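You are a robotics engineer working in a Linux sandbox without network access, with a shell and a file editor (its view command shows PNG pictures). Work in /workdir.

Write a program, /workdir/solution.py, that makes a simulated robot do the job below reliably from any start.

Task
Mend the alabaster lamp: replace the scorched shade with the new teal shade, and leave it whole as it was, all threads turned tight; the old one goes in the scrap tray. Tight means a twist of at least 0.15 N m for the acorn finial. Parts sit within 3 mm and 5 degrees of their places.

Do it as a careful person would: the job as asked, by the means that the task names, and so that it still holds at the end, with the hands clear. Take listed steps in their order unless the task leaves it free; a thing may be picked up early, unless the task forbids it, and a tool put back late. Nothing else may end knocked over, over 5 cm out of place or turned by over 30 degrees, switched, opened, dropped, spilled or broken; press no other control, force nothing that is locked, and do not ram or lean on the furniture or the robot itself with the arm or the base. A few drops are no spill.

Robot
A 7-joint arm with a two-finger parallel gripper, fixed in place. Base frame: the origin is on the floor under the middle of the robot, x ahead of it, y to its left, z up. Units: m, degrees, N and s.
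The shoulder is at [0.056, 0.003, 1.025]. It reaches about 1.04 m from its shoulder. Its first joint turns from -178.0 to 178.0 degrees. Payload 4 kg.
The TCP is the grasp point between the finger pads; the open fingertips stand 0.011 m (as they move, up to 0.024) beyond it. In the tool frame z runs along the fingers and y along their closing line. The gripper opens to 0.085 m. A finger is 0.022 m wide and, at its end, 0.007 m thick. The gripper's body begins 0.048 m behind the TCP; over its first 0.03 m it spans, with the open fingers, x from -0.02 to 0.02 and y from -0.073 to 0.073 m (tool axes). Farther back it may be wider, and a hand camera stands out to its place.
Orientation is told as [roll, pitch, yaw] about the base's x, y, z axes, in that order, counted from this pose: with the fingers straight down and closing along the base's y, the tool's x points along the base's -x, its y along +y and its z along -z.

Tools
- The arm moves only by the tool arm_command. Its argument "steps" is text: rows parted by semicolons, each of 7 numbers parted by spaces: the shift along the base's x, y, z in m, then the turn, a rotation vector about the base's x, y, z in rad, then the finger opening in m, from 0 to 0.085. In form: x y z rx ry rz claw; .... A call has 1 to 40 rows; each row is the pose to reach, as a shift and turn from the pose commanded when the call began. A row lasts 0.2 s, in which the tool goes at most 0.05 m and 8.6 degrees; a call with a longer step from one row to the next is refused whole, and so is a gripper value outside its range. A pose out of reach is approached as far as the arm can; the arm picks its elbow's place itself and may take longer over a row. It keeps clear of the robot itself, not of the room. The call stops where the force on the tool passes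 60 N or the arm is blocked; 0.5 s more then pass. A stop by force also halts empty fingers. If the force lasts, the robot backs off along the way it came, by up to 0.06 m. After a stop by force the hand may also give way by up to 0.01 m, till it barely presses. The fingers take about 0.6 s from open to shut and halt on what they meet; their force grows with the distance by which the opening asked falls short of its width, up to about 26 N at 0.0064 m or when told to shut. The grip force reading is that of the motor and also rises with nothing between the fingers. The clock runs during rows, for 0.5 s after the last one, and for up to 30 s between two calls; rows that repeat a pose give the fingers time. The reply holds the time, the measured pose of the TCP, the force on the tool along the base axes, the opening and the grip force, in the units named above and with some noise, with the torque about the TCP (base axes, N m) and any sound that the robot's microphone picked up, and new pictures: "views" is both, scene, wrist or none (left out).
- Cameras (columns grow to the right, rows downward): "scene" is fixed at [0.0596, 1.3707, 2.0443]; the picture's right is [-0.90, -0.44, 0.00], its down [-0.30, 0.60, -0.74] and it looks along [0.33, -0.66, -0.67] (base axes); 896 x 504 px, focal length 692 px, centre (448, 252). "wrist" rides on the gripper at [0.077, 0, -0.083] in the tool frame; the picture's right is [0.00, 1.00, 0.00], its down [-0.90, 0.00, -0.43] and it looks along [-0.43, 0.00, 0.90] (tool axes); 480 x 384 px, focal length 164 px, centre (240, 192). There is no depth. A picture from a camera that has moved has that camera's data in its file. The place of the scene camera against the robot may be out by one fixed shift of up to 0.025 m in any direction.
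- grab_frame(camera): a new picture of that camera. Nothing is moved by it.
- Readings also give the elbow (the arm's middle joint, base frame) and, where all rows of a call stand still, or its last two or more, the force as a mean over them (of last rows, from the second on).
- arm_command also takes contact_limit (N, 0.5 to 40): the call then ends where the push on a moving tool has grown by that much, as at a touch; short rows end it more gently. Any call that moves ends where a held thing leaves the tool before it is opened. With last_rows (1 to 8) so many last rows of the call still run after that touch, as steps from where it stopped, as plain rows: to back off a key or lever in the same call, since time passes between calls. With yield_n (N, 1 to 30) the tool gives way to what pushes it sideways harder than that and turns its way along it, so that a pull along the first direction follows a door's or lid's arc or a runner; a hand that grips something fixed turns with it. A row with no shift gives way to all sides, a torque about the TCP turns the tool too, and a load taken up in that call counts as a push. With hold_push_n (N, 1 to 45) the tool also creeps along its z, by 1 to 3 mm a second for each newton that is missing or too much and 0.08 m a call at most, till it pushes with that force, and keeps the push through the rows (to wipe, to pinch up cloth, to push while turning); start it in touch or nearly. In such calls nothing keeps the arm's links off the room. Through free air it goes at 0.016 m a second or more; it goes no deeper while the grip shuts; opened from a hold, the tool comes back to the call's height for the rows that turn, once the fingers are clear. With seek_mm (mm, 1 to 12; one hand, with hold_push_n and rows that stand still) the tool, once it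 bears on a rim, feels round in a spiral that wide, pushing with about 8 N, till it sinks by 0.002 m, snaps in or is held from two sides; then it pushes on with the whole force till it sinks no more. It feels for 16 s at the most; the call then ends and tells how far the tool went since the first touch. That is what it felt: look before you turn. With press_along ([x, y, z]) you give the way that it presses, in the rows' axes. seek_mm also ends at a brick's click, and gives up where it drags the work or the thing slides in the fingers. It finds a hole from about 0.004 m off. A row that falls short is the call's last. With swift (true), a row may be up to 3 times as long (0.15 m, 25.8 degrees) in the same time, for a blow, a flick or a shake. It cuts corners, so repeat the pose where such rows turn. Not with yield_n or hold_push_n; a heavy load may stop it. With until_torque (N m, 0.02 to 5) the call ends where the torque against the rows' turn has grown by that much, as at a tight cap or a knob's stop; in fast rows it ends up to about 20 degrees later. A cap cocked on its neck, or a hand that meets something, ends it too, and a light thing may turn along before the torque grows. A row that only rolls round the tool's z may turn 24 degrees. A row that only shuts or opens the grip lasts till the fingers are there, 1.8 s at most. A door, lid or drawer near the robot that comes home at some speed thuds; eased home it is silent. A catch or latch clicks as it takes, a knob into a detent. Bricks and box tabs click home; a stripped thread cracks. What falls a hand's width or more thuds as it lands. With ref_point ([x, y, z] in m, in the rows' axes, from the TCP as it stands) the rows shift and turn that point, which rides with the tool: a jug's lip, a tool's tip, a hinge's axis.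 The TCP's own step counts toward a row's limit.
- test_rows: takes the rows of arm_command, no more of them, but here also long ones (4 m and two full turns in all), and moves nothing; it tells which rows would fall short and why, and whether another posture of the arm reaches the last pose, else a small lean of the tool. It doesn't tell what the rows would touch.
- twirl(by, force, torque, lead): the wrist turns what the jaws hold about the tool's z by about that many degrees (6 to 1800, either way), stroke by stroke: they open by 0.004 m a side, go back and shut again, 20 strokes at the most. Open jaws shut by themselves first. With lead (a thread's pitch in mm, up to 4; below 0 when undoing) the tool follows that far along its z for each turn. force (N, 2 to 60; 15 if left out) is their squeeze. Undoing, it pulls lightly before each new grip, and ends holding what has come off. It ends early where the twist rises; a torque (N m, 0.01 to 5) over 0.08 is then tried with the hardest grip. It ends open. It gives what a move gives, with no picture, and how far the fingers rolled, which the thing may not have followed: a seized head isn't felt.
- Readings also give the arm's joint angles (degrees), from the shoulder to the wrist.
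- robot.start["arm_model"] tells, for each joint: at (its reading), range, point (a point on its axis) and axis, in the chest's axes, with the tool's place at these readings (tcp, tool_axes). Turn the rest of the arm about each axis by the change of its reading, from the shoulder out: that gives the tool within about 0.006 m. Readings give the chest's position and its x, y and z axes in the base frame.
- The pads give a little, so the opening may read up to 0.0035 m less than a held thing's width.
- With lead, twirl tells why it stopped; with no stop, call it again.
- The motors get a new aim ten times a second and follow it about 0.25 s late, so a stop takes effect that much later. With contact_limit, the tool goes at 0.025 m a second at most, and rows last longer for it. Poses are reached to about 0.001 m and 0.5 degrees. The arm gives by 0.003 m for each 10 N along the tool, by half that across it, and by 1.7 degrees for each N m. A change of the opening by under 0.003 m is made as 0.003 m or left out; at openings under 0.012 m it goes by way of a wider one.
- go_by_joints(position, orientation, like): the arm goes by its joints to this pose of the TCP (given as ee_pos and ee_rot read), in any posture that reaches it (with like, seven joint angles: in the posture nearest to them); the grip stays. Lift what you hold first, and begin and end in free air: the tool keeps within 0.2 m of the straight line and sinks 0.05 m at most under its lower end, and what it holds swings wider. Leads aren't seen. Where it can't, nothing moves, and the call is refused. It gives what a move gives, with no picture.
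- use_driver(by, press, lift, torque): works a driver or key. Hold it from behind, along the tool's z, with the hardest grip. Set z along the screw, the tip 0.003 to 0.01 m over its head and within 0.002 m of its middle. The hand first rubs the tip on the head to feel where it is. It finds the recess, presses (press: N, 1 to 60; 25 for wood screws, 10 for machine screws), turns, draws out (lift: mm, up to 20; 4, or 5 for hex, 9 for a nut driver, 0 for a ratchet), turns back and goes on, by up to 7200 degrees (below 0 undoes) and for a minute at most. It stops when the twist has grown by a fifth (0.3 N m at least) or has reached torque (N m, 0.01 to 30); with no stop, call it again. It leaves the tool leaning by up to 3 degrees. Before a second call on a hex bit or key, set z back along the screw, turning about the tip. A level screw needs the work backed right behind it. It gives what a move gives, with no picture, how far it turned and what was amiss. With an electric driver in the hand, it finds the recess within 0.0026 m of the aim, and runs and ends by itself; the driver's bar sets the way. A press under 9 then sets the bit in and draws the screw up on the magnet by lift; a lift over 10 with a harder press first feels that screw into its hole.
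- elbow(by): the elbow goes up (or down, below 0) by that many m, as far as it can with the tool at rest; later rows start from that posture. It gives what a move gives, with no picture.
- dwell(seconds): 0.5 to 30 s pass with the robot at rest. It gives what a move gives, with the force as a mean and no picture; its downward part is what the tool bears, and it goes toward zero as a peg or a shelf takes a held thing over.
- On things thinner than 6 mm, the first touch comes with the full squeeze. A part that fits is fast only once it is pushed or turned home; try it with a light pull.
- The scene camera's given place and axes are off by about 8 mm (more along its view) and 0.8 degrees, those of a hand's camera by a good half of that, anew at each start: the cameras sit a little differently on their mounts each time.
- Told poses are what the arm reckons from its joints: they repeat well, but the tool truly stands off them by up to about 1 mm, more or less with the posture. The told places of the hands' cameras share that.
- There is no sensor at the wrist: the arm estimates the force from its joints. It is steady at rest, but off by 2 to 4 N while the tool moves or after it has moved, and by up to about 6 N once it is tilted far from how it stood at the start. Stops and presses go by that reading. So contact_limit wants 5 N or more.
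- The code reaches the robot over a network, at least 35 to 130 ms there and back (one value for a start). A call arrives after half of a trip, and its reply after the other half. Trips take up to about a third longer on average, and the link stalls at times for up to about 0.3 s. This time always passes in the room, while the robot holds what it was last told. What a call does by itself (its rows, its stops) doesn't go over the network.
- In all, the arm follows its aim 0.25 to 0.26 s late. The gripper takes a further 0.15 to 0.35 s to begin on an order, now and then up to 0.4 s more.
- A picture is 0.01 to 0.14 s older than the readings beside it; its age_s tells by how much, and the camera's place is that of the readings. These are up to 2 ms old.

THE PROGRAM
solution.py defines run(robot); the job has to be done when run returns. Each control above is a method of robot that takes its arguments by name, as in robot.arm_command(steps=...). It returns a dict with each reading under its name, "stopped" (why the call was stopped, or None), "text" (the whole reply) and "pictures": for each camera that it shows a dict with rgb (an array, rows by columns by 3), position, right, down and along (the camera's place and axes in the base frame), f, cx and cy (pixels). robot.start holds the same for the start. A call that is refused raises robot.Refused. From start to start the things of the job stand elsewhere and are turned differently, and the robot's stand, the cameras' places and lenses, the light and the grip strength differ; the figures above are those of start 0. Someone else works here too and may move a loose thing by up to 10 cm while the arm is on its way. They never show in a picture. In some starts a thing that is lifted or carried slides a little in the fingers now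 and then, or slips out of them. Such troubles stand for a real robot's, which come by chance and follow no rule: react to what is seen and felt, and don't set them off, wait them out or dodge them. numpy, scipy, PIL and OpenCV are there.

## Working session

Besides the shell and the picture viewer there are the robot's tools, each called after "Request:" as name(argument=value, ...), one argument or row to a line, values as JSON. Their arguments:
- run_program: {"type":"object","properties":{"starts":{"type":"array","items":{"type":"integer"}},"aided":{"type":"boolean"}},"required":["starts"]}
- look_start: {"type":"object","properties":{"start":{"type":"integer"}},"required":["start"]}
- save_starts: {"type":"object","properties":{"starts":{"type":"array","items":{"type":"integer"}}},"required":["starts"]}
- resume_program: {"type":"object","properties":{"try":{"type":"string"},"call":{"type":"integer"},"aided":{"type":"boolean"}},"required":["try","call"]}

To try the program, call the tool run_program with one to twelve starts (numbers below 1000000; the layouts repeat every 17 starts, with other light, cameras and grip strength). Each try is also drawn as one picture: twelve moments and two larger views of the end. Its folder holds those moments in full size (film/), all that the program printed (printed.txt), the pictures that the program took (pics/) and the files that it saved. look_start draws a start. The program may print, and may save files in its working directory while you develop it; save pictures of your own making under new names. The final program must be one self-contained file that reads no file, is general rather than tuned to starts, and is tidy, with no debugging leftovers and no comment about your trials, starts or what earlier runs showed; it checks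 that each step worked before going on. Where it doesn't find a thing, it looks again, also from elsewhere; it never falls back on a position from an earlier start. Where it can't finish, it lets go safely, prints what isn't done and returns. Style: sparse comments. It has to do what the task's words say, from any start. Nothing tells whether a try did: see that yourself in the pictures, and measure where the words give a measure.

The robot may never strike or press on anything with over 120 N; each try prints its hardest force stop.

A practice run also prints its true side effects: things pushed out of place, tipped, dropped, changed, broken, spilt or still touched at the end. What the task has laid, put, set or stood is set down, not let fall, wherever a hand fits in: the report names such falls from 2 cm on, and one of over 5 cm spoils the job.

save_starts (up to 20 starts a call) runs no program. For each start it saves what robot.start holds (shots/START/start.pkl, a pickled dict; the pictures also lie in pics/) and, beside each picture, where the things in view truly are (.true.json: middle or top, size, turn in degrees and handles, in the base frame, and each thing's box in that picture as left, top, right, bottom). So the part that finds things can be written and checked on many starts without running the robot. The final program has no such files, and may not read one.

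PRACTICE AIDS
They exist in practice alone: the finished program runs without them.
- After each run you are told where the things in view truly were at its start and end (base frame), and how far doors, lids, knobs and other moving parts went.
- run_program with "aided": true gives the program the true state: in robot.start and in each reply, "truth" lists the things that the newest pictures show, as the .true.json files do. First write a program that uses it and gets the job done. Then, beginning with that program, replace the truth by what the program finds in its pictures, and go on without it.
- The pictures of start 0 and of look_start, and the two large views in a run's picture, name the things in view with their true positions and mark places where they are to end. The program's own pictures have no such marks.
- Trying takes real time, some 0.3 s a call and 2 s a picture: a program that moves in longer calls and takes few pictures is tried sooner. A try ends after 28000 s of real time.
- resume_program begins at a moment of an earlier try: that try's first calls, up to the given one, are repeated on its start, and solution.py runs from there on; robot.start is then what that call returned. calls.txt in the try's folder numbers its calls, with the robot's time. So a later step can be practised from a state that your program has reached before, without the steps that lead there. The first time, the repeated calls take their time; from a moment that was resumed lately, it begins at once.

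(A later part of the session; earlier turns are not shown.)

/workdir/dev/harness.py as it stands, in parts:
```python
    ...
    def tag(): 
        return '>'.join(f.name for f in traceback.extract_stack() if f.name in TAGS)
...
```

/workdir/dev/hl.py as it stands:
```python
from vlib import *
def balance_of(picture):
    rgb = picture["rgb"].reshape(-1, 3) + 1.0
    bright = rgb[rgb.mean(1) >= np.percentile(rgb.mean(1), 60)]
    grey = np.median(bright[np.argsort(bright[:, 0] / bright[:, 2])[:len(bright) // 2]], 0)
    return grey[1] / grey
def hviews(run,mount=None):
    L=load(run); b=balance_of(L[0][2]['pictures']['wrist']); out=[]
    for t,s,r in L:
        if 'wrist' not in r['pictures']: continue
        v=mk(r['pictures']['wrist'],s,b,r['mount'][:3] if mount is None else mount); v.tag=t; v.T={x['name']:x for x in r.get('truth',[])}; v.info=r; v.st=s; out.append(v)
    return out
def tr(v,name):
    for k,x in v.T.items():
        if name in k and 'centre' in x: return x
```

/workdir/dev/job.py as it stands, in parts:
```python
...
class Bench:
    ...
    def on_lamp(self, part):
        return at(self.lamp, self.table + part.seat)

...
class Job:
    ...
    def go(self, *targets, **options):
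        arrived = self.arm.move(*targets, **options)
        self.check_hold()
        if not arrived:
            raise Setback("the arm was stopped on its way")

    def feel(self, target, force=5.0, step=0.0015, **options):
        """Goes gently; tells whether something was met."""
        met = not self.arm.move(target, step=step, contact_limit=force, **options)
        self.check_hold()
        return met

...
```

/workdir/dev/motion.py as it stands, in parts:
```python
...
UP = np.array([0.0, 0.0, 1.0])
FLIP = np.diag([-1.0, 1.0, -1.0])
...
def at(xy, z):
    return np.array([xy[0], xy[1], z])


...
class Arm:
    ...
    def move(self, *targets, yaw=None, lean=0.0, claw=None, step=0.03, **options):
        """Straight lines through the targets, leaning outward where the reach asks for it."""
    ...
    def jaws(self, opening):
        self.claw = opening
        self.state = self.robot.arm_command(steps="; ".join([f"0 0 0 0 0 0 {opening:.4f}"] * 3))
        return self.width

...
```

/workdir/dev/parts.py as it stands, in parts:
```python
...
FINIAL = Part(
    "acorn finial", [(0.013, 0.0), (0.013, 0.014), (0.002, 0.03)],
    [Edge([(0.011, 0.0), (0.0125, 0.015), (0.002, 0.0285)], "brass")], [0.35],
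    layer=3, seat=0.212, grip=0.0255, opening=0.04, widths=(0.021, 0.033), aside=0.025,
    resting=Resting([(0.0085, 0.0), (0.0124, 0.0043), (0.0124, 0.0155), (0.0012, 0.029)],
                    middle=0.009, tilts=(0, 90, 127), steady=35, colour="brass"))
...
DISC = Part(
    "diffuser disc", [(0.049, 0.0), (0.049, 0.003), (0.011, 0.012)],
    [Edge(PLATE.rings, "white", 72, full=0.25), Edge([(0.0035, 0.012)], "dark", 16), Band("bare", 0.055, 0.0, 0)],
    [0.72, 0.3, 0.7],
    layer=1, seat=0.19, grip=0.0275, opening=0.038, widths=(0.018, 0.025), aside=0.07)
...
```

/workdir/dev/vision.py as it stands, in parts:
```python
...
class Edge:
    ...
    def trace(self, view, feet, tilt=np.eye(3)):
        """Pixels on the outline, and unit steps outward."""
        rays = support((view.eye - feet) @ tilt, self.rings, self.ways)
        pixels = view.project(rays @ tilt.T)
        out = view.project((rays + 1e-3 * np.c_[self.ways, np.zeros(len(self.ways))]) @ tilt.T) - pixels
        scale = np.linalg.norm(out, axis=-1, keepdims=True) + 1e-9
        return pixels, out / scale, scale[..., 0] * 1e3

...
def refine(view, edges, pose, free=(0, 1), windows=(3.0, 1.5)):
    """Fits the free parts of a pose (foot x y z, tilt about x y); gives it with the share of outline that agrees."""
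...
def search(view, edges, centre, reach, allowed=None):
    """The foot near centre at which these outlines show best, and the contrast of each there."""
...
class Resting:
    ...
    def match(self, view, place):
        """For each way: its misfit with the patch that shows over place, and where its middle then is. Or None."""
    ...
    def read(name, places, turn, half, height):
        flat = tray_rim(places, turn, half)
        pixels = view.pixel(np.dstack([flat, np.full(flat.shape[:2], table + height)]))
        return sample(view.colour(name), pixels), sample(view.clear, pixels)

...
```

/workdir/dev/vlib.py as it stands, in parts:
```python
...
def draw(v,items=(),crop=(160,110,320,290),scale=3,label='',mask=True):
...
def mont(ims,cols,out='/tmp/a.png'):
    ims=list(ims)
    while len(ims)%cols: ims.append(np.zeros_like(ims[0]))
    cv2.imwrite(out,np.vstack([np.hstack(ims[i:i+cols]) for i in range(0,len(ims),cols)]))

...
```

```bash
cd /workdir/runs; sed -n 150,232p 035_start108/trace.txt | grep -v "  pic\|fix_lamp" | cut -c1-175 | tail -52; cd ../dev; python3 - <<'E'
from hl import *
for v in hviews('035_start108'):
    if v.tag[0]=='f':
        print(v.tag[:24].ljust(24),[(n[:4],(tr(v,n) or {}).get('turn', (tr(v,n) or {}).get('yaw'))) for n in ('teal','disc','rosette','finial')])
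print(tr(v,'teal'))
E
```

```text
    fix_held: True offset [-0.2, 0.4, -27.7] err[-0.9, 0.7] tilt0
470 fdisc:put_on  [0.5694, 0.053, 0.9927] [0.1, 0.1, -174.4] w0.0208 F[-0.9, 1.0, 1.0]   
478 fdisc:put_on>feel  [0.5698, 0.0519, 0.9576] [0.1, 0.3, -174.4] w0.0208 F[0.6, -1.3, 3.7]   
    is_on: True short -0.1
480 fdisc:let_go  [0.5698, 0.0519, 0.9576] [0.1, 0.3, -174.4] w0.0376 F[-0.5, 1.7, 0.7]   
481 fdisc:let_go  [0.5689, 0.0527, 1.0146] [0.0, -0.1, -173.9] w0.0376 F[-0.3, 2.0, 0.2]   
484 frose:fetch>pick  [0.6501, 0.2009, 0.8906] [0.1, -0.1, -161.4] w0.0456 F[-0.9, 0.6, 0.2]   
    find_lying: copper rosette [648.5, 201.3, 740.0] tilt [0. 0.] err[-2.5, 1.3] tilt0
485 frose:fetch>pick  [0.6485, 0.2009, 0.8896] [0.1, -0.1, -160.8] w0.0456 F[-0.2, 0.9, -0.4]   
489 frose:fetch>pick>feel  [0.6486, 0.2013, 0.8145] [0.1, -0.1, -160.9] w0.0456 F[-0.8, 1.1, 1.1]   
    find_lying: copper rosette [649.3, 201.1, 740.0] tilt [0. 0.] err[-1.7, 1.1] tilt0
493 frose:fetch>pick>feel  [0.649, 0.201, 0.7646] [0.1, -0.1, -160.9] w0.0456 F[0.4, 1.0, -0.2]   
    find_lying: copper rosette [650.6, 200.9, 740.0] tilt [0. 0.] err[-0.4, 0.9] tilt0
495 frose:fetch>pick>shut_on  [0.6489, 0.2009, 0.7644] [0.1, -0.1, -160.9] w0.0316 F[0.3, 0.8, -0.2]   
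496 frose:fetch  [0.6492, 0.2012, 0.7952] [0.1, -0.1, -160.9] w0.0316 F[0.0, 0.7, 0.3]   
501 frose:put_on>over_lamp  [0.5419, 0.0492, 1.0008] [-0.1, 0.1, -174.1] w0.0316 F[-0.3, 1.2, 0.1]   
    fix_held: True offset [-1.8, -0.0, -24.4] err[-0.3, 0.4] tilt0
503 frose:put_on  [0.5678, 0.052, 0.9889] [-0.1, 0.1, -174.1] w0.0316 F[0.1, 1.1, 0.5]   
509 frose:put_on>feel  [0.5676, 0.0515, 0.9665] [0.0, 0.2, -174.1] w0.0316 F[-0.6, 0.3, 3.7]   
    is_on: True short 0.1
511 frose:let_go  [0.5676, 0.0515, 0.9665] [-0.1, 0.1, -174.1] w0.0456 F[-0.3, 0.7, 0.1]   
512 frose:let_go  [0.5674, 0.052, 1.0155] [-0.1, 0.2, -174.1] w0.0456 F[1.3, 0.8, -0.3]   
516 ffini:fetch>pick  [0.5692, 0.2108, 0.8891] [-0.1, -0.1, -127.4] w0.0396 F[1.2, 0.0, 0.9]   
    find_lying: acorn finial [568.0, 210.2, 740.0] tilt [0. 0.] err[-2.0, 1.2] tilt0
517 ffini:fetch>pick  [0.5681, 0.2097, 0.8895] [0.0, 0.0, -127.4] w0.0396 F[-0.5, 0.6, 0.5]   
520 ffini:fetch>pick>feel  [0.5681, 0.2098, 0.8152] [-0.1, -0.1, -127.4] w0.0396 F[-2.6, 0.8, 1.9]   
    find_lying: acorn finial [568.8, 210.0, 740.0] tilt [0. 0.] err[-1.2, 1.0] tilt0
524 ffini:fetch>pick>feel  [0.5688, 0.21, 0.7653] [0.0, 0.0, -127.4] w0.0396 F[-1.2, 1.3, -0.6]   
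    find_lying: acorn finial [569.4, 210.7, 740.0] tilt [0. 0.] err[-0.6, 1.7] tilt0
526 ffini:fetch>pick>shut_on  [0.5689, 0.21, 0.7654] [0.0, 0.0, -127.4] w0.0248 F[-0.9, 1.3, -0.3]   
527 ffini:fetch  [0.5687, 0.2102, 0.796] [-0.1, 0.0, -127.4] w0.0248 F[0.4, 0.7, -1.4]   
532 ffini:put_on>over_lamp  [0.5432, 0.0495, 1.0019] [-0.1, 0.3, -173.9] w0.0248 F[0.6, -0.9, 0.7]   
    fix_held: True offset [-0.8, -0.1, -25.4] err[0.1, 0.7] tilt1
534 ffini:put_on  [0.5687, 0.0518, 0.9902] [-0.1, 0.2, -173.8] w0.0248 F[-1.2, 2.0, 1.2]   
537 ffini:put_on>feel  [0.5692, 0.0522, 0.9827] [-0.1, 0.2, -173.8] w0.0248 F[-1.5, 2.6, 2.5] stopped in row 9: the force on the tool changed by as much as was aske  
537 ffini:put_on>is_on>stroke  [0.5692, 0.0522, 0.9827] [-0.1, 0.2, -173.8] w0.0248 F[-1.3, 2.7, 2.6]   
542 ffini:put_on>is_on>stroke  [0.5702, 0.0526, 0.9826] [-0.1, -0.2, 45.7] w0.0248 F[2.3, 1.8, -0.8]   
543 ffini:put_on>is_on>stroke  [0.5702, 0.0526, 0.9826] [-0.1, -0.1, 45.7] w0.0248 F[2.3, 1.7, -0.6]   
545 ffini:put_on>is_on>comes_up>feel  [0.5691, 0.0524, 0.9825] [-0.1, -0.1, 45.9] w0.0248 F[2.2, 1.1, -2.8] stopped in row 8: the force on the tool changed by as much as was a
546 ffini:put_on>is_on>comes_up  [0.569, 0.0524, 0.9825] [-0.2, -0.1, 45.9] w0.0248 F[2.2, 1.1, -2.5]   
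    is_on: True short -0.7
607 ffini:screw twirl [0.5696, 0.0516, 0.9795] [0.7, -0.3, -14.8] w0.0384 F[0.2, 0.4, 0.3]   780.0
668 ffini:screw twirl [0.5692, 0.0515, 0.9769] [-0.2, -0.9, -15.0] w0.0384 F[-0.5, -0.4, -0.1]   720.0
725 ffini:screw twirl [0.569, 0.0514, 0.9761] [-0.3, -0.3, 31.3] w0.0384 F[-0.4, 1.2, 1.0] the twist at the wrist rose to the torque asked for  524.0
737 ffini:screw twirl [0.5691, 0.0515, 0.9761] [-0.2, -0.3, 29.1] w0.0384 F[-1.2, 1.7, 1.0] the twist at the wrist rose to the torque asked for  0.0
738 ffini:screw  [0.5691, 0.0515, 0.9761] [-0.2, -0.3, 29.1] w0.0448 F[-1.2, 1.7, 1.0]   
740 ffini:screw  [0.5688, 0.0512, 1.0153] [0.0, 0.0, 29.0] w0.0448 F[-1.7, 0.8, 0.2]   
744 rshadO:inspect>scrapped  [0.5041, -0.2431, 1.0098] [0.0, -0.2, 151.4] w0.0444 F[-1.2, 0.8, 1.8]   
    find_lying: scorched shade [545.5, -258.0, 740.0] tilt [0. 0.] err[-3.5, 1.0] tilt0
748 rshadO:inspect>over_lamp  [0.5698, 0.0529, 1.0299] [0.0, 0.0, -174.0] w0.0852 F[-0.5, 0.5, 1.4]   
    sits: acorn finial True
    sits: diffuser disc True
fshad:fetch>pick         [('teal', -162.0), ('disc', -99.0), ('rose', -70.0), ('fini', 2.0)]
fshad:fetch>pick         [('teal', -162.0), ('disc', -99.0), ('rose', -70.0), ('fini', 2.0)]
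fshad:fetch>pick         [('teal', -162.0), ('disc', -99.0), ('rose', -70.0), ('fini', 2.0)]
fshad:put_on>over_lamp   [('teal', 150.0), ('disc', -99.0), ('rose', -70.0), ('fini', 2.0)]
fshad:put_on>over_lamp   [('teal', 151.0), ('disc', -99.0), ('rose', -70.0), ('fini', 2.0)]
fshad:put_on             [('teal', 151.0), ('disc', -99.0), ('rose', -70.0), ('fini', 2.0)]
fshad:put_on>lay_aside   [('teal', 151.0), ('disc', -99.0), ('rose', -70.0), ('fini', 2.0)]
fshad:put_on>lay_aside   [('teal', -141.0), ('disc', -99.0), ('rose', -70.0), ('fini', 2.0)]
fshad:fetch>pick         [('teal', -141.0), ('disc', -99.0), ('rose', -70.0), ('fini', 2.0)]
fshad:fetch>pick         [('teal', -141.0), ('disc', -99.0), ('rose', -70.0), ('fini', 2.0)]
fshad:fetch>pick         [('teal', -141.0), ('disc', -99.0), ('rose', -70.0), ('fini', 2.0)]
fshad:put_on>over_lamp   [('teal', 151.0), ('disc', -99.0), ('rose', -70.0), ('fini', 2.0)]
fshad:put_on>over_lamp   [('teal', 151.0), ('disc', -99.0), ('rose', -70.0), ('fini', 2.0)]
fshad:put_on             [('teal', 151.0), ('disc', -99.0), ('rose', -70.0), ('fini', 2.0)]
fdisc:fetch>pick         [('teal', 151.0), ('disc', -99.0), ('rose', -70.0), ('fini', 2.0)]
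fdisc:fetch>pick         [('teal', 151.0), ('disc', -99.0), ('rose', -70.0), ('fini', 2.0)]
fdisc:fetch>pick         [('teal', 151.0), ('disc', -99.0), ('rose', -70.0), ('fini', 2.0)]
fdisc:put_on>over_lamp   [('teal', 151.0), ('disc', -88.0), ('rose', -70.0), ('fini', 2.0)]
fdisc:put_on             [('teal', 151.0), ('disc', -88.0), ('rose', -70.0), ('fini', 2.0)]
frose:fetch>pick         [('teal', 151.0), ('disc', -87.0), ('rose', -70.0), ('fini', 2.0)]
frose:fetch>pick         [('teal', 151.0), ('disc', -87.0), ('rose', -70.0), ('fini', 2.0)]
frose:fetch>pick         [('teal', 151.0), ('disc', -87.0), ('rose', -70.0), ('fini', 2.0)]
frose:put_on>over_lamp   [('teal', 151.0), ('disc', -87.0), ('rose', -84.0), ('fini', 2.0)]
frose:put_on             [('teal', 151.0), ('disc', -87.0), ('rose', -84.0), ('fini', 2.0)]
ffini:fetch>pick         [('teal', 151.0), ('disc', -87.0), ('rose', -84.0), ('fini', 2.0)]
ffini:fetch>pick         [('teal', 151.0), ('disc', -87.0), ('rose', -84.0), ('fini', 2.0)]
ffini:fetch>pick         [('teal', 151.0), ('disc', -87.0), ('rose', -84.0), ('fini', 2.0)]
ffini:put_on>over_lamp   [('teal', 151.0), ('disc', -87.0), ('rose', -84.0), ('fini', -38.0)]
ffini:put_on             [('teal', 151.0), ('disc', -87.0), ('rose', -84.0), ('fini', -38.0)]
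{'name': 'new teal shade', 'centre': [0.57, 0.05, 0.878], 'size': [0.168, 0.169, 0.104], 'yaw': 93.0, 'tilt': 0, 'foot_top_z': [0.826, 0.93], 'handles': [[0.57, 0.051, 0.925]]}
```

```bash
cd /workdir/dev; cat > expI.py <<'E'


_inspect = Job.inspect
def _measure(job):
    _inspect(job)
    arm, bench = job.arm, job.bench
    def yaws():
        T = arm.robot.grab_frame(camera='scene')['truth'] + arm.robot.grab_frame(camera='wrist')['truth']
        return [next((x['yaw'] for x in T if n in x['name'] and 'centre' in x), None) for n in ('finial', 'base')]
    def twist():
        return np.mean([arm.robot.dwell(seconds=0.5)['moment'][2] for _ in range(4)])
    job.go(at(bench.lamp, bench.table + 0.275), claw=0.04)
    job.feel(bench.on_lamp(FINIAL) + FINIAL.grip * UP, force=7.0)
    arm.jaws(0.0)
    zero, out = twist(), open('exp.txt', 'a')
    print('start', yaws(), file=out)
    for k in range(1, 9):
        arm.move(arm.aim, yaw=arm.yaw - (0.5 if k < 5 else 1.5))
        print(k, round(twist() - zero, 3), yaws(), file=out, flush=True)
    arm.jaws(0.045); job.go(at(arm.aim, bench.table + 0.28))
Job.inspect = _measure
E
cat motion.py vision.py parts.py job.py expI.py harness.py > ../solution.py; python3 -m py_compile ../solution.py
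```

```text
(no output)
```

Request:
run_program(
  starts=[114,115,116,117,118],
  aided=true,
)

```text
start 114: the program ran to its end; ended at 1175 s after 365 calls; force stops 0; side effects: mend diffuser on the floor; picture: runs/036_start114/film.png
truly, at the start (base frame, m): new teal shade middle [0.549, 0.412, 0.792], turned -178.0 degrees; diffuser disc middle [0.57, 0.05, 0.936], turned -90.0 degrees; copper rosette middle [0.57, 0.05, 0.947], turned -90.0 degrees; acorn finial middle [0.57, 0.05, 0.967], turned -90.0 degrees; scorched shade middle [0.57, 0.051, 0.878], turned -90.0 degrees; scrap tray top [0.55, -0.27, 0.743], turned -90.0 degrees; pygmy bulb middle [0.57, 0.05, 0.859], turned -90.0 degrees; scrap tray middle [0.55, -0.27, 0.755], turned -90.0 degrees; alabaster lamp base middle [0.57, 0.05, 0.85], turned -90.0 degrees
truly, at the end (base frame, m): new teal shade middle [0.571, 0.05, 0.878], turned 151.0 degrees; copper rosette middle [0.424, 0.514, 0.745], turned 54.0 degrees; acorn finial middle [0.609, 0.21, 0.755], turned -5.0 degrees; scorched shade middle [0.549, -0.259, 0.796], turned -125.0 degrees; pygmy bulb middle [0.57, 0.05, 0.859], turned -90.0 degrees; alabaster lamp base middle [0.57, 0.05, 0.85], turned -90.0 degrees
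Trying again: the copper rosette left the fingers.
Trying again: the copper rosette left the fingers.
Trying again: the diffuser disc left the fingers.
Taking the shade off again: the diffuser disc is not to be seen standing on the table.
Stopped: the diffuser disc is not to be seen standing on the table. Not done: fitting the diffuser disc, fitting the copper rosette, fitting the acorn finial, the last check.

start 115: the program ran to its end; ended at 861 s after 258 calls; force stops 0; side effects: none; picture: runs/036_start115/film.png
truly, at the start (base frame, m): new teal shade middle [0.692, 0.408, 0.792], turned 82.0 degrees; diffuser disc middle [0.67, 0.15, 0.936], turned -90.0 degrees; copper rosette middle [0.67, 0.15, 0.947], turned -90.0 degrees; acorn finial middle [0.67, 0.15, 0.967], turned -90.0 degrees; scorched shade middle [0.67, 0.151, 0.878], turned -90.0 degrees; scrap tray top [0.65, -0.17, 0.743], turned -90.0 degrees; pygmy bulb middle [0.67, 0.15, 0.859], turned -90.0 degrees
truly, at the end (base frame, m): new teal shade middle [0.669, 0.149, 0.878], turned 29.0 degrees; diffuser disc middle [0.67, 0.15, 0.936], turned -89.0 degrees; copper rosette middle [0.67, 0.149, 0.947], turned -100.0 degrees; acorn finial middle [0.67, 0.15, 0.967], turned -47.0 degrees; scorched shade middle [0.649, -0.164, 0.796], turned -121.0 degrees; scrap tray top [0.65, -0.17, 0.743], turned -90.0 degrees; pygmy bulb middle [0.67, 0.15, 0.859], turned -90.0 degrees
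The lamp is mended.

start 116: the program ran to its end; ended at 854 s after 265 calls; force stops 0; side effects: none; picture: runs/036_start116/film.png
truly, at the start (base frame, m): new teal shade middle [0.574, 0.445, 0.792], turned 77.0 degrees; diffuser disc middle [0.57, 0.15, 0.936], turned -90.0 degrees; copper rosette middle [0.57, 0.15, 0.947], turned -90.0 degrees; acorn finial middle [0.57, 0.15, 0.967], turned -90.0 degrees; scorched shade middle [0.57, 0.151, 0.878], turned -90.0 degrees; scrap tray top [0.55, -0.17, 0.743], turned -90.0 degrees; scrap tray middle [0.55, -0.17, 0.755], turned -90.0 degrees; pygmy bulb middle [0.57, 0.15, 0.859], turned -90.0 degrees
truly, at the end (base frame, m): new teal shade middle [0.568, 0.147, 0.878], turned 25.0 degrees; diffuser disc middle [0.569, 0.147, 0.936], turned -91.0 degrees; copper rosette middle [0.569, 0.147, 0.947], turned -93.0 degrees; acorn finial middle [0.569, 0.147, 0.967], turned -83.0 degrees; scorched shade middle [0.545, -0.165, 0.796], turned -127.0 degrees; scrap tray top [0.55, -0.17, 0.743], turned -90.0 degrees; pygmy bulb middle [0.569, 0.147, 0.859], turned -95.0 degrees; alabaster lamp base middle [0.569, 0.147, 0.85], turned -95.0 degrees
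Trying again: the copper rosette left the fingers.
The lamp is mended.

start 117: the program ran to its end; ended at 866 s after 249 calls; force stops 0; side effects: none; picture: runs/036_start117/film.png
truly, at the start (base frame, m): new teal shade middle [0.634, 0.387, 0.792], turned -87.0 degrees; diffuser disc middle [0.72, 0.05, 0.936], turned -90.0 degrees; copper rosette middle [0.72, 0.05, 0.947], turned -90.0 degrees; acorn finial middle [0.72, 0.05, 0.967], turned -90.0 degrees; scorched shade middle [0.72, 0.051, 0.878], turned -90.0 degrees; scrap tray top [0.7, -0.27, 0.743], turned -90.0 degrees; pygmy bulb middle [0.72, 0.05, 0.859], turned -90.0 degrees; alabaster lamp base middle [0.72, 0.05, 0.85], turned -90.0 degrees
truly, at the end (base frame, m): new teal shade middle [0.719, 0.05, 0.878], turned 151.0 degrees; diffuser disc middle [0.718, 0.05, 0.936], turned -87.0 degrees; copper rosette middle [0.718, 0.05, 0.947], turned -86.0 degrees; acorn finial middle [0.718, 0.05, 0.967], turned -18.0 degrees; scorched shade middle [0.696, -0.259, 0.796], turned -117.0 degrees; scrap tray top [0.7, -0.27, 0.743], turned -90.0 degrees; pygmy bulb middle [0.718, 0.05, 0.859], turned -89.0 degrees
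Trying again: the acorn finial isn't where it was.
The lamp is mended.

start 118: the program ran to its end; ended at 1069 s after 332 calls; force stops 0; side effects: none; picture: runs/036_start118/film.png
truly, at the start (base frame, m): new teal shade middle [0.586, 0.328, 0.792], turned -117.0 degrees; diffuser disc middle [0.57, 0.05, 0.936], turned -90.0 degrees; copper rosette middle [0.57, 0.05, 0.947], turned -90.0 degrees; acorn finial middle [0.57, 0.05, 0.967], turned -90.0 degrees; scorched shade middle [0.57, 0.051, 0.878], turned -90.0 degrees; scrap tray top [0.55, -0.27, 0.743], turned -90.0 degrees; pygmy bulb middle [0.57, 0.05, 0.859], turned -90.0 degrees; scrap tray middle [0.55, -0.27, 0.755], turned -90.0 degrees
truly, at the end (base frame, m): new teal shade middle [0.571, 0.048, 0.878], turned 135.0 degrees; diffuser disc middle [0.57, 0.05, 0.936], turned -126.0 degrees; copper rosette middle [0.569, 0.05, 0.947], turned 167.0 degrees; acorn finial middle [0.57, 0.049, 0.967], turned 84.0 degrees; scorched shade middle [0.544, -0.258, 0.796], turned -122.0 degrees; scrap tray top [0.55, -0.27, 0.743], turned -90.0 degrees; pygmy bulb middle [0.57, 0.049, 0.859], turned -90.0 degrees; alabaster lamp base middle [0.57, 0.049, 0.85], turned -90.0 degrees
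Trying again: the acorn finial left the fingers.
The lamp is mended.
```

```bash
cd /workdir/runs; for s in 115 116 117 118; do echo "== $s"; cat 036_start$s/exp.txt | tr '\n' ';'; echo; done; grep -n -B6 -A2 "left the tool" 036_start114/trace.txt | grep -v "  pic" | cut -c1-190
```

```text
== 115
start [-47.0, -90.0];1 0.038 [-47.0, -90.0];2 0.027 [-47.0, -90.0];3 0.065 [-47.0, -90.0];4 0.048 [-47.0, -90.0];5 0.017 [-47.0, -90.0];6 -0.12 [-47.0, -90.0];7 -0.06 [-47.0, -90.0];8 -0.103 [-47.0, -90.0];
== 116
start [-83.0, -94.0];1 0.037 [-83.0, -95.0];2 0.065 [-83.0, -95.0];3 0.088 [-83.0, -95.0];4 0.135 [-83.0, -95.0];5 0.07 [-83.0, -95.0];6 0.05 [-83.0, -95.0];7 0.015 [-83.0, -95.0];8 0.022 [-83.0, -95.0];
== 117
start [-18.0, -89.0];1 0.093 [-18.0, -89.0];2 0.06 [-18.0, -89.0];3 0.115 [-18.0, -89.0];4 0.1 [-18.0, -89.0];5 0.008 [-18.0, -89.0];6 -0.07 [-18.0, -89.0];7 -0.075 [-18.0, -89.0];8 -0.055 [-18.0, -89.0];
== 118
start [83.0, -90.0];1 0.11 [83.0, -90.0];2 0.105 [83.0, -90.0];3 0.05 [83.0, -90.0];4 0.07 [84.0, -90.0];5 -0.022 [84.0, -90.0];6 -0.105 [84.0, -90.0];7 -0.048 [84.0, -90.0];8 -0.145 [84.0, -90.0];
49-288 rrose:take_off>shut_on  [0.571, 0.049, 0.9673] [0.0, 0.1, -174.2] w0.0316 F[0.2, 0.7, 0.7]   
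50-290 rrose:take_off>comes_up>feel  [0.5708, 0.0493, 0.9934] [0.0, 0.1, -174.2] w0.0316 F[-1.1, -1.1, 0.5]   
51-291 rrose:take_off  [0.5707, 0.0493, 0.9932] [0.0, 0.1, -174.2] w0.0316 F[-1.2, -1.1, 0.4]   
53-    find_lying: teal shade None
54-    free_spot: copper rosette [-40.8, 181.1] yaw -154
55:296 rrose:lay_aside>set_down  [0.5306, 0.2303, 0.8759] [0.0, -0.1, -153.7] w0.0 F[-1.3, -0.3, 0.2] stopped in row 17: the held thing left the tool; the commanded pose is thud 
56-298 rrose:regain>stand_up>spot  [0.5302, 0.2299, 1.0308] [0.0, 0.0, -153.8] w0.0853 F[-1.0, -0.9, 0.7]   
--
330-    is_on: False short 31.1
331-1024 fdisc:put_on>over_lamp  [0.4976, 0.0432, 1.0035] [0.1, 0.1, -174.3] w0.0204 F[-0.4, -0.2, 0.4]   
333-    fix_lamp: True [568.1, 48.7] err[-1.9, -1.3] tilt0
335-    fix_held: True offset [-6.4, 2.7, -30.8] err[4.3, -2.9] tilt0
336:1026 fdisc:put_on  [0.5232, 0.0465, 1.0034] [0.1, 0.0, -174.3] w0.0 F[-0.5, -1.3, 0.7] stopped in row 5: the held thing left the tool; the commanded pose is  thud 
337-1027 fdisc:regain  [0.5683, 0.0484, 1.0295] [0.2, -0.1, -174.3] w0.0853 F[-0.3, 0.0, -0.1]  thud 
```

```bash
cd /workdir/runs; sed -n 262,337p 036_start114/trace.txt | grep -v "  pic" | cut -c1-150 | sed 's/stopped in row \([0-9]*\): the force on the tool.*/STOP\1/'
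```

```text
    find_lying: teal shade [548.3, 410.6, 739.9] tilt [-0.   0.1] err[-0.7, -1.4] tilt0
908 fshad:fetch>pick  [0.5223, 0.4098, 0.9297] [0.0, -0.2, -177.6] w0.0181 F[-0.4, -1.9, -0.9]   
911 fshad:fetch>pick>feel  [0.5228, 0.4093, 0.8837] [0.0, -0.3, -177.4] w0.0181 F[0.0, -0.3, 0.7]   
    find_lying: teal shade [548.7, 411.0, 739.3] tilt [-0.1 -0. ] err[-0.3, -1.0] tilt0
915 fshad:fetch>pick>feel  [0.5228, 0.4098, 0.8333] [0.0, -0.2, -177.4] w0.0181 F[-2.0, -2.0, -0.2]   
    find_lying: teal shade [548.9, 411.1, 738.4] tilt [ 0.1 -0.1] err[-0.1, -0.9] tilt0
917 fshad:fetch>pick>shut_on  [0.5227, 0.4097, 0.833] [0.0, -0.2, -177.4] w0.0032 F[-2.2, -1.3, -1.3]   
918 fshad:fetch  [0.5227, 0.4098, 0.8632] [0.0, -0.3, -177.4] w0.0032 F[0.6, -1.1, -0.6]   
925 fshad:put_on>over_lamp  [0.5393, 0.0668, 1.0844] [0.1, 0.2, 150.6] w0.0032 F[0.3, 0.1, -0.1]   
    fix_lamp: True [570.2, 48.5] err[0.2, -1.5] tilt0
927 fshad:put_on>over_lamp  [0.5384, 0.0661, 0.9746] [0.1, 0.2, 150.6] w0.0032 F[-0.3, -1.7, -1.0]   
    fix_lamp: True [569.9, 49.2] err[-0.1, -0.8] tilt0
    fix_held: True offset [-26.0, 0.2, -94.0] err[-0.8, -0.1] tilt0
929 fshad:put_on  [0.547, 0.0624, 0.9641] [0.1, 0.2, 150.6] w0.0032 F[0.0, -0.3, -2.3]   
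937 fshad:put_on>feel  [0.5476, 0.0622, 0.9242] [0.1, 0.2, 150.6] w0.0032 F[-0.8, -0.3, -0.9]   
939 fshad:put_on>feel  [0.5472, 0.062, 0.9187] [0.1, 0.2, 150.6] w0.0032 F[-0.5, -1.9, -0.2]   
    is_on: True short -1.4
941 fshad:let_go  [0.5476, 0.0619, 0.9181] [-0.2, -0.2, 150.6] w0.0181 F[-0.6, -0.9, -0.2]   
943 fshad:let_go  [0.5472, 0.062, 1.0154] [-0.2, -0.2, 150.6] w0.0181 F[0.2, -0.1, -0.2]   
947 fdisc:fetch>pick  [0.4799, 0.2189, 0.8896] [0.0, -0.1, -152.4] w0.0379 F[0.5, -0.3, 0.6]   
    find_lying: diffuser disc [479.4, 219.0, 740.1] tilt [0. 0.] err[0.4, -1.0] tilt0
948 fdisc:fetch>pick  [0.4799, 0.2189, 0.8901] [0.0, 0.0, -152.4] w0.0379 F[0.2, 0.3, 1.0]   
951 fdisc:fetch>pick>feel  [0.4798, 0.2186, 0.8174] [0.0, 0.0, -152.4] w0.0379 F[-0.7, -0.1, 0.0]   
    find_lying: diffuser disc [479.8, 219.3, 740.1] tilt [0. 0.] err[0.8, -0.7] tilt0
955 fdisc:fetch>pick>feel  [0.4802, 0.2194, 0.7676] [0.0, 0.0, -152.4] w0.0379 F[-1.2, -0.3, -0.9]   
    find_lying: diffuser disc [479.7, 218.8, 740.1] tilt [0. 0.] err[0.7, -1.2] tilt0
958 fdisc:fetch>pick>shut_on  [0.4799, 0.2192, 0.7674] [0.0, 0.0, -152.4] w0.0204 F[-1.1, -0.4, -0.7]   
959 fdisc:fetch  [0.48, 0.2191, 0.7979] [0.0, -0.1, -152.4] w0.0204 F[0.0, -0.9, 0.3]   
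964 fdisc:put_on>over_lamp  [0.5005, 0.0428, 1.0035] [0.4, -0.2, -174.3] w0.0204 F[-1.8, 0.3, -2.2]   
    fix_lamp: True [569.2, 48.5] err[-0.8, -1.5] tilt0
    fix_held: True offset [-1.5, 1.7, -27.3] err[2.1, -1.9] tilt0
967 fdisc:put_on  [0.5675, 0.05, 0.9924] [-0.1, -0.4, -174.3] w0.0204 F[0.3, -0.8, -0.4]   
970 fdisc:put_on>feel  [0.5693, 0.05, 0.9855] [-0.1, 0.2, -174.3] w0.0204 F[1.9, 0.2, -0.2] STOP11
972 fdisc:put_on>is_on>comes_up>feel  [0.5675, 0.0495, 0.9945] [-0.1, 0.2, -174.3] w0.0204 F[-0.9, -1.0, -0.1]   
    is_on: False short 28.1
973 fdisc:put_on  [0.5664, 0.0518, 0.9929] [-0.1, 0.1, -174.3] w0.0204 F[-0.2, -0.3, -0.8]   
976 fdisc:put_on>feel  [0.5666, 0.0516, 0.9875] [-0.1, 0.1, -174.3] w0.0204 F[-1.1, -0.3, 1.0] STOP9
978 fdisc:put_on>is_on>comes_up>feel  [0.5666, 0.0515, 0.9957] [-0.1, 0.1, -174.3] w0.0204 F[0.7, -0.3, -1.2]   
    is_on: False short 30.1
979 fdisc:put_on  [0.5685, 0.048, 0.9918] [-0.1, 0.1, -174.3] w0.0204 F[0.3, -0.6, -0.9]   
986 fdisc:put_on>feel  [0.5687, 0.0489, 0.9632] [0.0, -0.2, -174.2] w0.0204 F[-0.3, -0.6, 1.1] STOP33
989 fdisc:put_on>is_on>comes_up>feel  [0.5683, 0.0489, 0.9934] [0.0, -0.2, -174.2] w0.0204 F[-0.1, 0.5, -1.4]   
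    is_on: False short 5.8
990 fdisc:put_on  [0.5662, 0.0506, 0.9926] [0.1, -0.2, -174.2] w0.0204 F[0.5, -2.3, 0.6]   
998 fdisc:put_on>feel  [0.5672, 0.0499, 0.9631] [0.1, 0.0, -174.3] w0.0204 F[0.7, -0.5, 0.6] STOP35
1001 fdisc:put_on>is_on>comes_up>feel  [0.5658, 0.0503, 0.9933] [0.1, 0.0, -174.3] w0.0204 F[0.1, -1.4, -0.4]   
    is_on: False short 5.7
1002 fdisc:put_on  [0.567, 0.0483, 0.9923] [0.1, 0.1, -174.3] w0.0204 F[0.7, -0.2, -1.3]   
1009 fdisc:put_on>feel  [0.5671, 0.0489, 0.9633] [0.1, 0.0, -174.3] w0.0204 F[0.7, -1.4, 1.3] STOP33
1012 fdisc:put_on>is_on>comes_up>feel  [0.5673, 0.049, 0.993] [0.1, 0.1, -174.3] w0.0204 F[0.3, -0.6, -2.3]   
    is_on: False short 5.9
1013 fdisc:put_on  [0.5689, 0.051, 0.9923] [0.1, 0.0, -174.3] w0.0204 F[-0.9, -0.2, 0.1]   
1015 fdisc:put_on>feel  [0.5682, 0.0504, 0.9915] [0.1, 0.0, -174.3] w0.0204 F[0.5, -1.1, -0.4] STOP5
1017 fdisc:put_on>is_on>comes_up>feel  [0.5688, 0.0514, 0.999] [0.1, 0.1, -174.3] w0.0204 F[0.2, 0.5, 0.0]   
    is_on: False short 34.1
1018 fdisc:put_on  [0.5694, 0.0505, 0.9951] [0.1, 0.0, -174.3] w0.0204 F[0.4, 0.2, 0.4]   
1020 fdisc:put_on>feel  [0.5686, 0.0501, 0.9915] [0.1, 0.0, -174.3] w0.0204 F[-0.4, -0.8, 0.7] STOP8
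1023 fdisc:put_on>is_on>comes_up>feel  [0.5693, 0.0504, 1.0] [0.1, 0.1, -174.3] w0.0204 F[-1.1, 0.1, -1.1]   
    is_on: False short 31.1
1024 fdisc:put_on>over_lamp  [0.4976, 0.0432, 1.0035] [0.1, 0.1, -174.3] w0.0204 F[-0.4, -0.2, 0.4]   
    fix_lamp: True [568.1, 48.7] err[-1.9, -1.3] tilt0
    fix_held: True offset [-6.4, 2.7, -30.8] err[4.3, -2.9] tilt0
1026 fdisc:put_on  [0.5232, 0.0465, 1.0034] [0.1, 0.0, -174.3] w0.0 F[-0.5, -1.3, 0.7] stopped in row 5: the held thing left the tool; the commanded p
1027 fdisc:regain  [0.5683, 0.0484, 1.0295] [0.2, -0.1, -174.3] w0.0853 F[-0.3, 0.0, -0.1]  thud 
```

```bash
cd /workdir/dev; cat > t37.py <<'E'
from hl import *
ims=[]
for v in hviews('036_start114'):
    if v.tag.startswith('fdisc') and len(ims)<8:
        t=tr(v,'disc')
        if t:
            rel=(np.array(t['centre'])-v.tcp)@v.tool
            print(v.tag,np.round(rel*1000,1),t['tilt'],np.round(v.info['offset']*1000,1), v.st['grip_width'])
        ims.append(draw(v,crop=(120,90,360,330),scale=1.5,label=v.tag[6:]))
mont(ims,4)
E
python3 t37.py
```

```text
fdisc:fetch>pick [ -0.   -1.4 143.6] 0 [-26.    0.2 -94. ] 0.0379
fdisc:fetch>pick [-0.1 -1.6 71.4] 0 [-26.    0.2 -94. ] 0.0379
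fdisc:fetch>pick [-0.8 -1.1 21.6] 0 [-26.    0.2 -94. ] 0.0379
fdisc:put_on>over_lamp [-0.4 -0.4 21.5] 0 [  0.3   0.  -27.3] 0.0204
fdisc:put_on [-0.4 -0.4 21.5] 0 [  0.3   0.  -27.3] 0.0204
fdisc:put_on>over_lamp [ 2.4 -0.6 27.5] 0 [ -1.5   1.7 -30.8] 0.0204
fdisc:put_on [ 2.4 -0.6 27.5] 0 [ -1.5   1.7 -30.8] 0.0204
fdisc:regain [-113.9  739.2  971.3] 86 [ -6.4   2.7 -30.8] 0.0853
```

View /tmp/a.png

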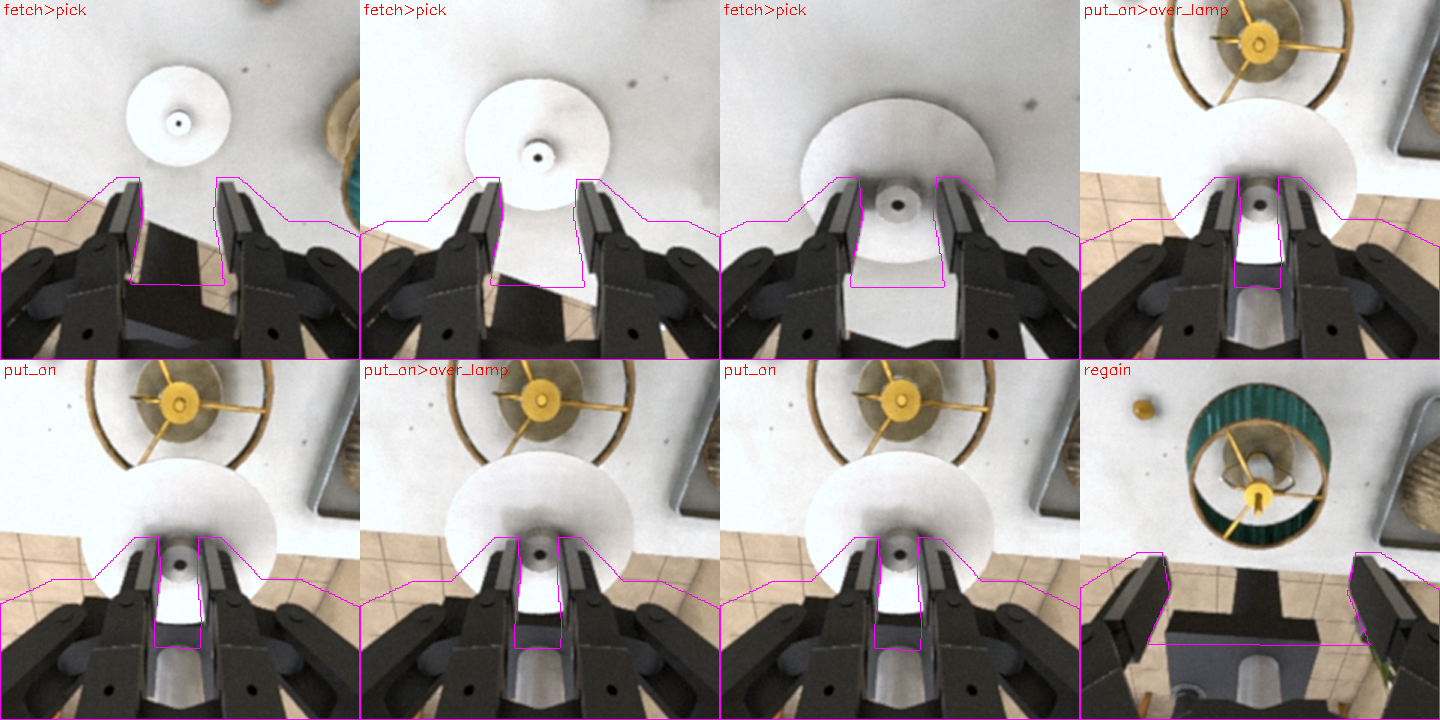

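```bash
cd /workdir/dev; cat > t38.py <<'E'
from hl import *
import glob,os
rows=[]
for d in sorted(glob.glob('/workdir/runs/03[0-6]_*')):
    run=os.path.basename(d)
    for v in hviews(run):
        t=tr(v,'disc'); b=tr(v,'base') or tr(v,'bulb')
        if v.tag=='fdisc:put_on' and t and b:
            turn=v.tool@FLIP; taken=v.tcp+turn@v.info['offset']
            lerr=v.info['lamp']-b['centre'][:2]
            out=[]
            foot=search(v,DISC.edges,taken,0.004)[0]
            for edges in (DISC.edges,DISC.edges[1:],DISC.edges[:1]):
                p=refine(v,edges,foot)[0][:3]
                out+=list(((p[:2]-t['centre'][:2])-lerr)@turn[:2,:2]*1000)
            out+=list(((taken[:2]-t['centre'][:2])-lerr)@turn[:2,:2]*1000)
            rows.append(out); 
            if max(abs(np.array(out[:4])))>1.6: print(run,np.round(out,1),'dz',round((t['centre'][2]-0.006-taken[2])*1000,1))
rows=np.array(rows); print(len(rows)); print('mean',rows.mean(0).round(2)); print('std',rows.std(0).round(2)); print('median abs',np.median(abs(rows),0).round(2))
E
python3 t38.py; cd ../runs; for p in fshad fdisc frose ffini; do echo -n "$p: "; for d in 03[056]_*; do awk -v p=$p '$2 ~ "^"p":" {on=1} $2 ~ "^f" && $2 !~ "^"p":" && $1 ~ /^[0-9]/ {on=0} on && /is_on: /{n++} END{printf "%d ", n}' $d/trace.txt; done; echo; done
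```

```text
030_start17 [-2.1  1.4 -3.   1.4 -2.   1.4 -2.9  0.2] dz 0.7
030_start18 [-1.   1.2 -2.3  0.7 -0.9  1.2 -0.9 -0. ] dz 0.2
030_start23 [-2.5  0.  -2.  -1.4 -2.5  0.1 -0.4  1.4] dz 0.4
030_start23 [-3.1 -0.2 -2.6 -2.  -3.2 -0.1 -2.4 -0.4] dz -0.0
030_start29 [-2.2  1.  -2.4  1.  -1.5  0.9 -1.5  1.5] dz -0.1
030_start30 [-2.2  1.  -2.5  0.7 -2.1  1.  -0.8 -0.8] dz 0.3
030_start33 [-2.5  0.4 -2.7  0.2 -2.4  0.5 -1.5 -0.8] dz -1.1
031_start23 [-6.  -0.5 -5.2  0.3 -6.7  2.1 -0.1  2.2] dz -4.2
031_start23 [-2.  -0.7 -1.  -1.6  0.2 -1.7 -6.3 -1.9] dz -0.2
031_start25 [-1.4  1.4 -2.4  1.4 -0.7  1.3  0.7  1.3] dz 0.2
031_start32 [-1.9 -0.4 -2.  -0.8 -0.9 -0.6 -0.8 -1.6] dz -0.3
031_start34 [-1.2  1.1 -3.1  1.1 -1.2  1.1  0.4  0.1] dz -0.5
033_start12 [-2.2  1.9 -2.7  2.  -1.1  1.3 -1.5  2.8] dz 0.7
034_start14 [-0.5  2.1 -1.4  2.3  0.2  2.   0.3  1.2] dz 0.1
034_start6 [-2.   0.3 -1.9  0.3 -2.   0.4 -0.   0.5] dz -0.3
035_start102 [-0.5  2.1 -1.4  1.6 -0.4  2.1 -0.2  2.1] dz -0.2
035_start102 [-2.1  0.8 -3.1  0.5 -1.8  0.7 -2.3  1.4] dz 0.1
035_start104 [-0.8  1.3 -1.9  1.3 -0.7  1.3  0.9  1.4] dz 0.7
035_start106 [-0.8 -0.2 -2.2 -0.1 -0.7 -0.2 -1.2  0.1] dz 0.7
035_start107 [-2.1  0.6 -2.5  0.6 -1.6  0.6 -1.3  1.1] dz 0.7
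035_start108 [ 0.3  1.4 -0.3  1.7  0.6  1.3  0.7  1. ] dz -0.1
035_start111 [-2.3 -0.1 -2.3 -0.3 -1.1 -0.3 -0.8 -0.1] dz -0.2
036_start114 [-2.9  0.7 -3.3  0.8 -2.8  0.8 -1.  -0.9] dz -0.2
036_start114 [-6.   2.2 -4.9  1.4 -6.   2.3 -1.1  1.2] dz -2.7
036_start115 [-1.9  0.1 -1.8 -0.3 -0.3 -0.2 -0.6 -2.2] dz -0.7
45
mean [-1.19  0.66 -1.59  0.42 -0.68  0.57 -0.55  0.43]
std [1.53 0.82 1.29 1.01 1.69 0.92 1.36 1.21]
median abs [1.09 0.75 1.42 0.82 0.92 0.79 0.8  0.98]
fshad: 1 1 1 0 1 2 1 1 1 1 1 2 1 1 1 1 1 1 1 1 1 1 1 2 1 1 1 1 
fdisc: 3 1 0 0 1 14 1 7 1 3 1 2 3 1 1 1 1 1 1 1 3 1 1 7 7 1 1 6 
frose: 6 1 0 0 4 1 1 8 1 1 1 6 1 1 1 3 1 1 1 3 1 1 1 0 1 1 1 1 
ffini: 1 1 0 0 1 3 1 1 1 1 1 3 1 1 2 1 1 1 1 1 6 1 4 0 1 7 1 8 
```

```bash
cd /workdir/dev; cat > t39.py <<'E'
import glob,re,numpy as np,os
R={}
for d in sorted(glob.glob('/workdir/runs/03[0-6]_*')):
    L=open(d+'/trace.txt').read().split('\n'); part=None; lamp=None; cur=None; last=None
    for l in L:
        m=re.match(r'\d+ (\w+):(\S*) \S* ?\[([^\]]*)\] \[([^\]]*)\]',l)
        if m:
            part=m[1]; last=(np.array(eval(m[3])),eval(m[4])[2]); 
            if cur is not None and m[2]=='put_on': cur['pos'].append(last[0])
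            if cur is not None and m[2]=='put_on>feel': cur['end']=last[0]
        m=re.search(r'fix_lamp: True \[(.*?)\](?: err\[(.*?)\])?',l)
        if m: lamp=np.array(eval(m[1])); lerr=np.array(eval(m[2])) if m[2] else None
        m=re.search(r'fix_held: True offset \[(.*?)\](?: err\[(.*?)\])?',l)
        if m:
            a=np.radians(last[1]); T=np.array([[np.cos(a),-np.sin(a)],[np.sin(a),np.cos(a)]])
            cur=dict(run=os.path.basename(d),T=T,aim=lamp-T@np.array(eval(m[1]))[:2],rel=None if lerr is None or not m[2] else (np.array(eval(m[2]))-lerr)@T,pos=[],n=0,ok=False)
            R.setdefault(part,[]).append(cur)
        if 'is_on' in l and l.startswith('    ') and cur is not None:
            cur['n']+=1
            if 'True' in l: cur['ok']=True; cur['final']=(cur['end'][:2]*1000-cur['aim'])@cur['T']; cur=None
for p,C in R.items():
    rel=np.array([c['rel'] for c in C if c['rel'] is not None]); fin=np.array([c['final'] for c in C if c['ok']])
    print(p,len(C),'first touch',np.mean([c['ok'] and c['n']==1 for c in C]).round(2),'rel med',np.median(rel,0).round(2),'mad',(1.48*np.median(abs(rel-np.median(rel,0)),0)).round(2),'final-aim med',np.median(fin,0).round(2),'sd',fin.std(0).round(2))
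    print('   missed first:',[(np.round(c['rel'],1).tolist() if c['rel'] is not None else None,c['n'],np.round(c.get('final',[9,9]),1).tolist()) for c in C if c['n']>1])
E
python3 t39.py
```

```text
fshad 52 first touch 0.92 rel med [-0.45  0.1 ] mad [1.12 0.82] final-aim med [-0.18 -0.26] sd [0.29 0.3 ]
   missed first: [([0.6, -0.9], 2, [0.6, -1.0])]
fdisc 45 first touch 0.6 rel med [-0.97  0.69] mad [1.62 0.94] final-aim med [-0.4   0.21] sd [0.67 0.59]
   missed first: [([-2.1, 1.3], 3, [-0.6, 0.8]), ([-2.4, -0.1], 7, [9, 9]), ([-3.0, -0.2], 7, [-2.3, 0.3]), ([-2.2, 1.1], 7, [-1.8, 0.2]), ([1.0, 1.5], 3, [-0.4, 1.2]), ([0.6, 0.1], 2, [0.9, -0.6]), ([-6.0, -0.5], 7, [9, 9]), ([-2.1, -0.7], 7, [-2.0, 0.2]), ([-1.5, 1.4], 7, [-1.4, 0.6]), ([-1.9, -0.5], 6, [-1.0, -1.3]), ([-0.4, 2.1], 3, [-0.6, 1.3]), ([-2.0, 0.4], 3, [-1.1, 1.1]), ([0.9, 0.4], 3, [0.3, 1.6]), ([-2.2, -0.1], 3, [-1.1, 0.8]), ([-2.8, 0.7], 7, [9, 9]), ([-1.9, 0.1], 7, [-1.5, 0.1]), ([-1.3, -0.5], 6, [-1.4, -1.2])]
frose 41 first touch 0.78 rel med [-1.01  0.54] mad [0.94 0.65] final-aim med [-0.41  0.09] sd [0.63 0.37]
   missed first: [([-2.1, 0.5], 6, [-1.9, -0.6]), ([1.4, -0.6], 4, [1.4, -0.6]), ([-2.8, 0.1], 7, [9, 9]), ([-2.0, 0.4], 7, [9, 9]), ([-3.6, -0.3], 12, [-2.2, -0.8]), ([-2.1, 1.0], 6, [-1.8, 0.1]), ([-1.8, 0.6], 6, [-1.7, -0.0]), ([-2.0, 0.1], 3, [-0.6, 0.4]), ([0.2, 0.7], 3, [-0.6, 1.3])]
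ffini 39 first touch 0.72 rel med [-0.5   0.18] mad [1.18 0.92] final-aim med [-0.14  0.07] sd [0.61 0.65]
   missed first: [([1.4, 0.5], 3, [-0.2, 1.0]), ([-0.2, 2.4], 3, [-1.7, 0.6]), ([-1.4, 0.9], 7, [-1.6, 0.8]), ([-1.7, 1.5], 3, [-1.3, 0.9]), ([-0.4, 0.0], 3, [0.4, 1.2]), ([-1.2, 1.2], 3, [-0.5, 1.0]), ([-0.5, -1.7], 2, [-0.1, -1.4]), ([-2.0, -0.5], 6, [-0.5, -1.1]), ([1.5, 1.5], 4, [1.4, -1.0]), ([-2.1, -0.0], 7, [-1.1, 0.5]), ([-4.5, -0.2], 7, [9, 9])]
```

```bash
cd /workdir/dev; sed -e 's/for edges in (DISC.edges,DISC.edges\[1:\],DISC.edges\[:1\]):/for free,w in (((0,1),(3,1.5)),((0,1,2),(3,1.5)),((0,1,2),(5,3,1.5))):/' -e 's/p=refine(v,edges,foot)\[0\]\[:3\]/p=refine(v,DISC.edges,foot,free=free,windows=w)[0][:3]; ez=(p[2]-t["centre"][2]+0.006)*1000/' -e "s/>1.6: print(run,np.round(out,1),/>2.2: print(run,np.round(out,1),round(ez,1),/" t38.py > t40.py; python3 t40.py
```

```text
030_start23 [-2.5  0.  -1.  -0.5 -0.9 -0.5 -0.4  1.4] -1.5 dz 0.4
030_start23 [-3.1 -0.2 -1.5 -0.9  0.2 -1.7 -2.4 -0.4] -2.9 dz -0.0
030_start30 [-2.2  1.  -1.   0.3 -1.   0.4 -0.8 -0.8] -1.5 dz 0.3
030_start33 [-2.5  0.4 -0.5 -0.5 -0.4 -0.5 -1.5 -0.8] -0.7 dz -1.1
031_start23 [-6.  -0.5 -3.3 -0.1  1.  -0.7 -0.1  2.2] -1.8 dz -4.2
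035_start111 [-2.3 -0.1 -1.  -0.6 -1.2 -0.6 -0.8 -0.1] -1.0 dz -0.2
036_start114 [-2.9  0.7 -0.9  0.1 -0.8  0.1 -1.  -0.9] -1.6 dz -0.2
036_start114 [-6.   2.2 -3.3  1.2 -1.2  0.3 -1.1  1.2] -1.8 dz -2.7
45
mean [-1.19  0.66 -0.18  0.26  0.04  0.19 -0.55  0.43]
std [1.53 0.82 1.13 0.87 0.9  0.93 1.36 1.21]
median abs [1.09 0.75 0.8  0.75 0.78 0.75 0.8  0.98]
```

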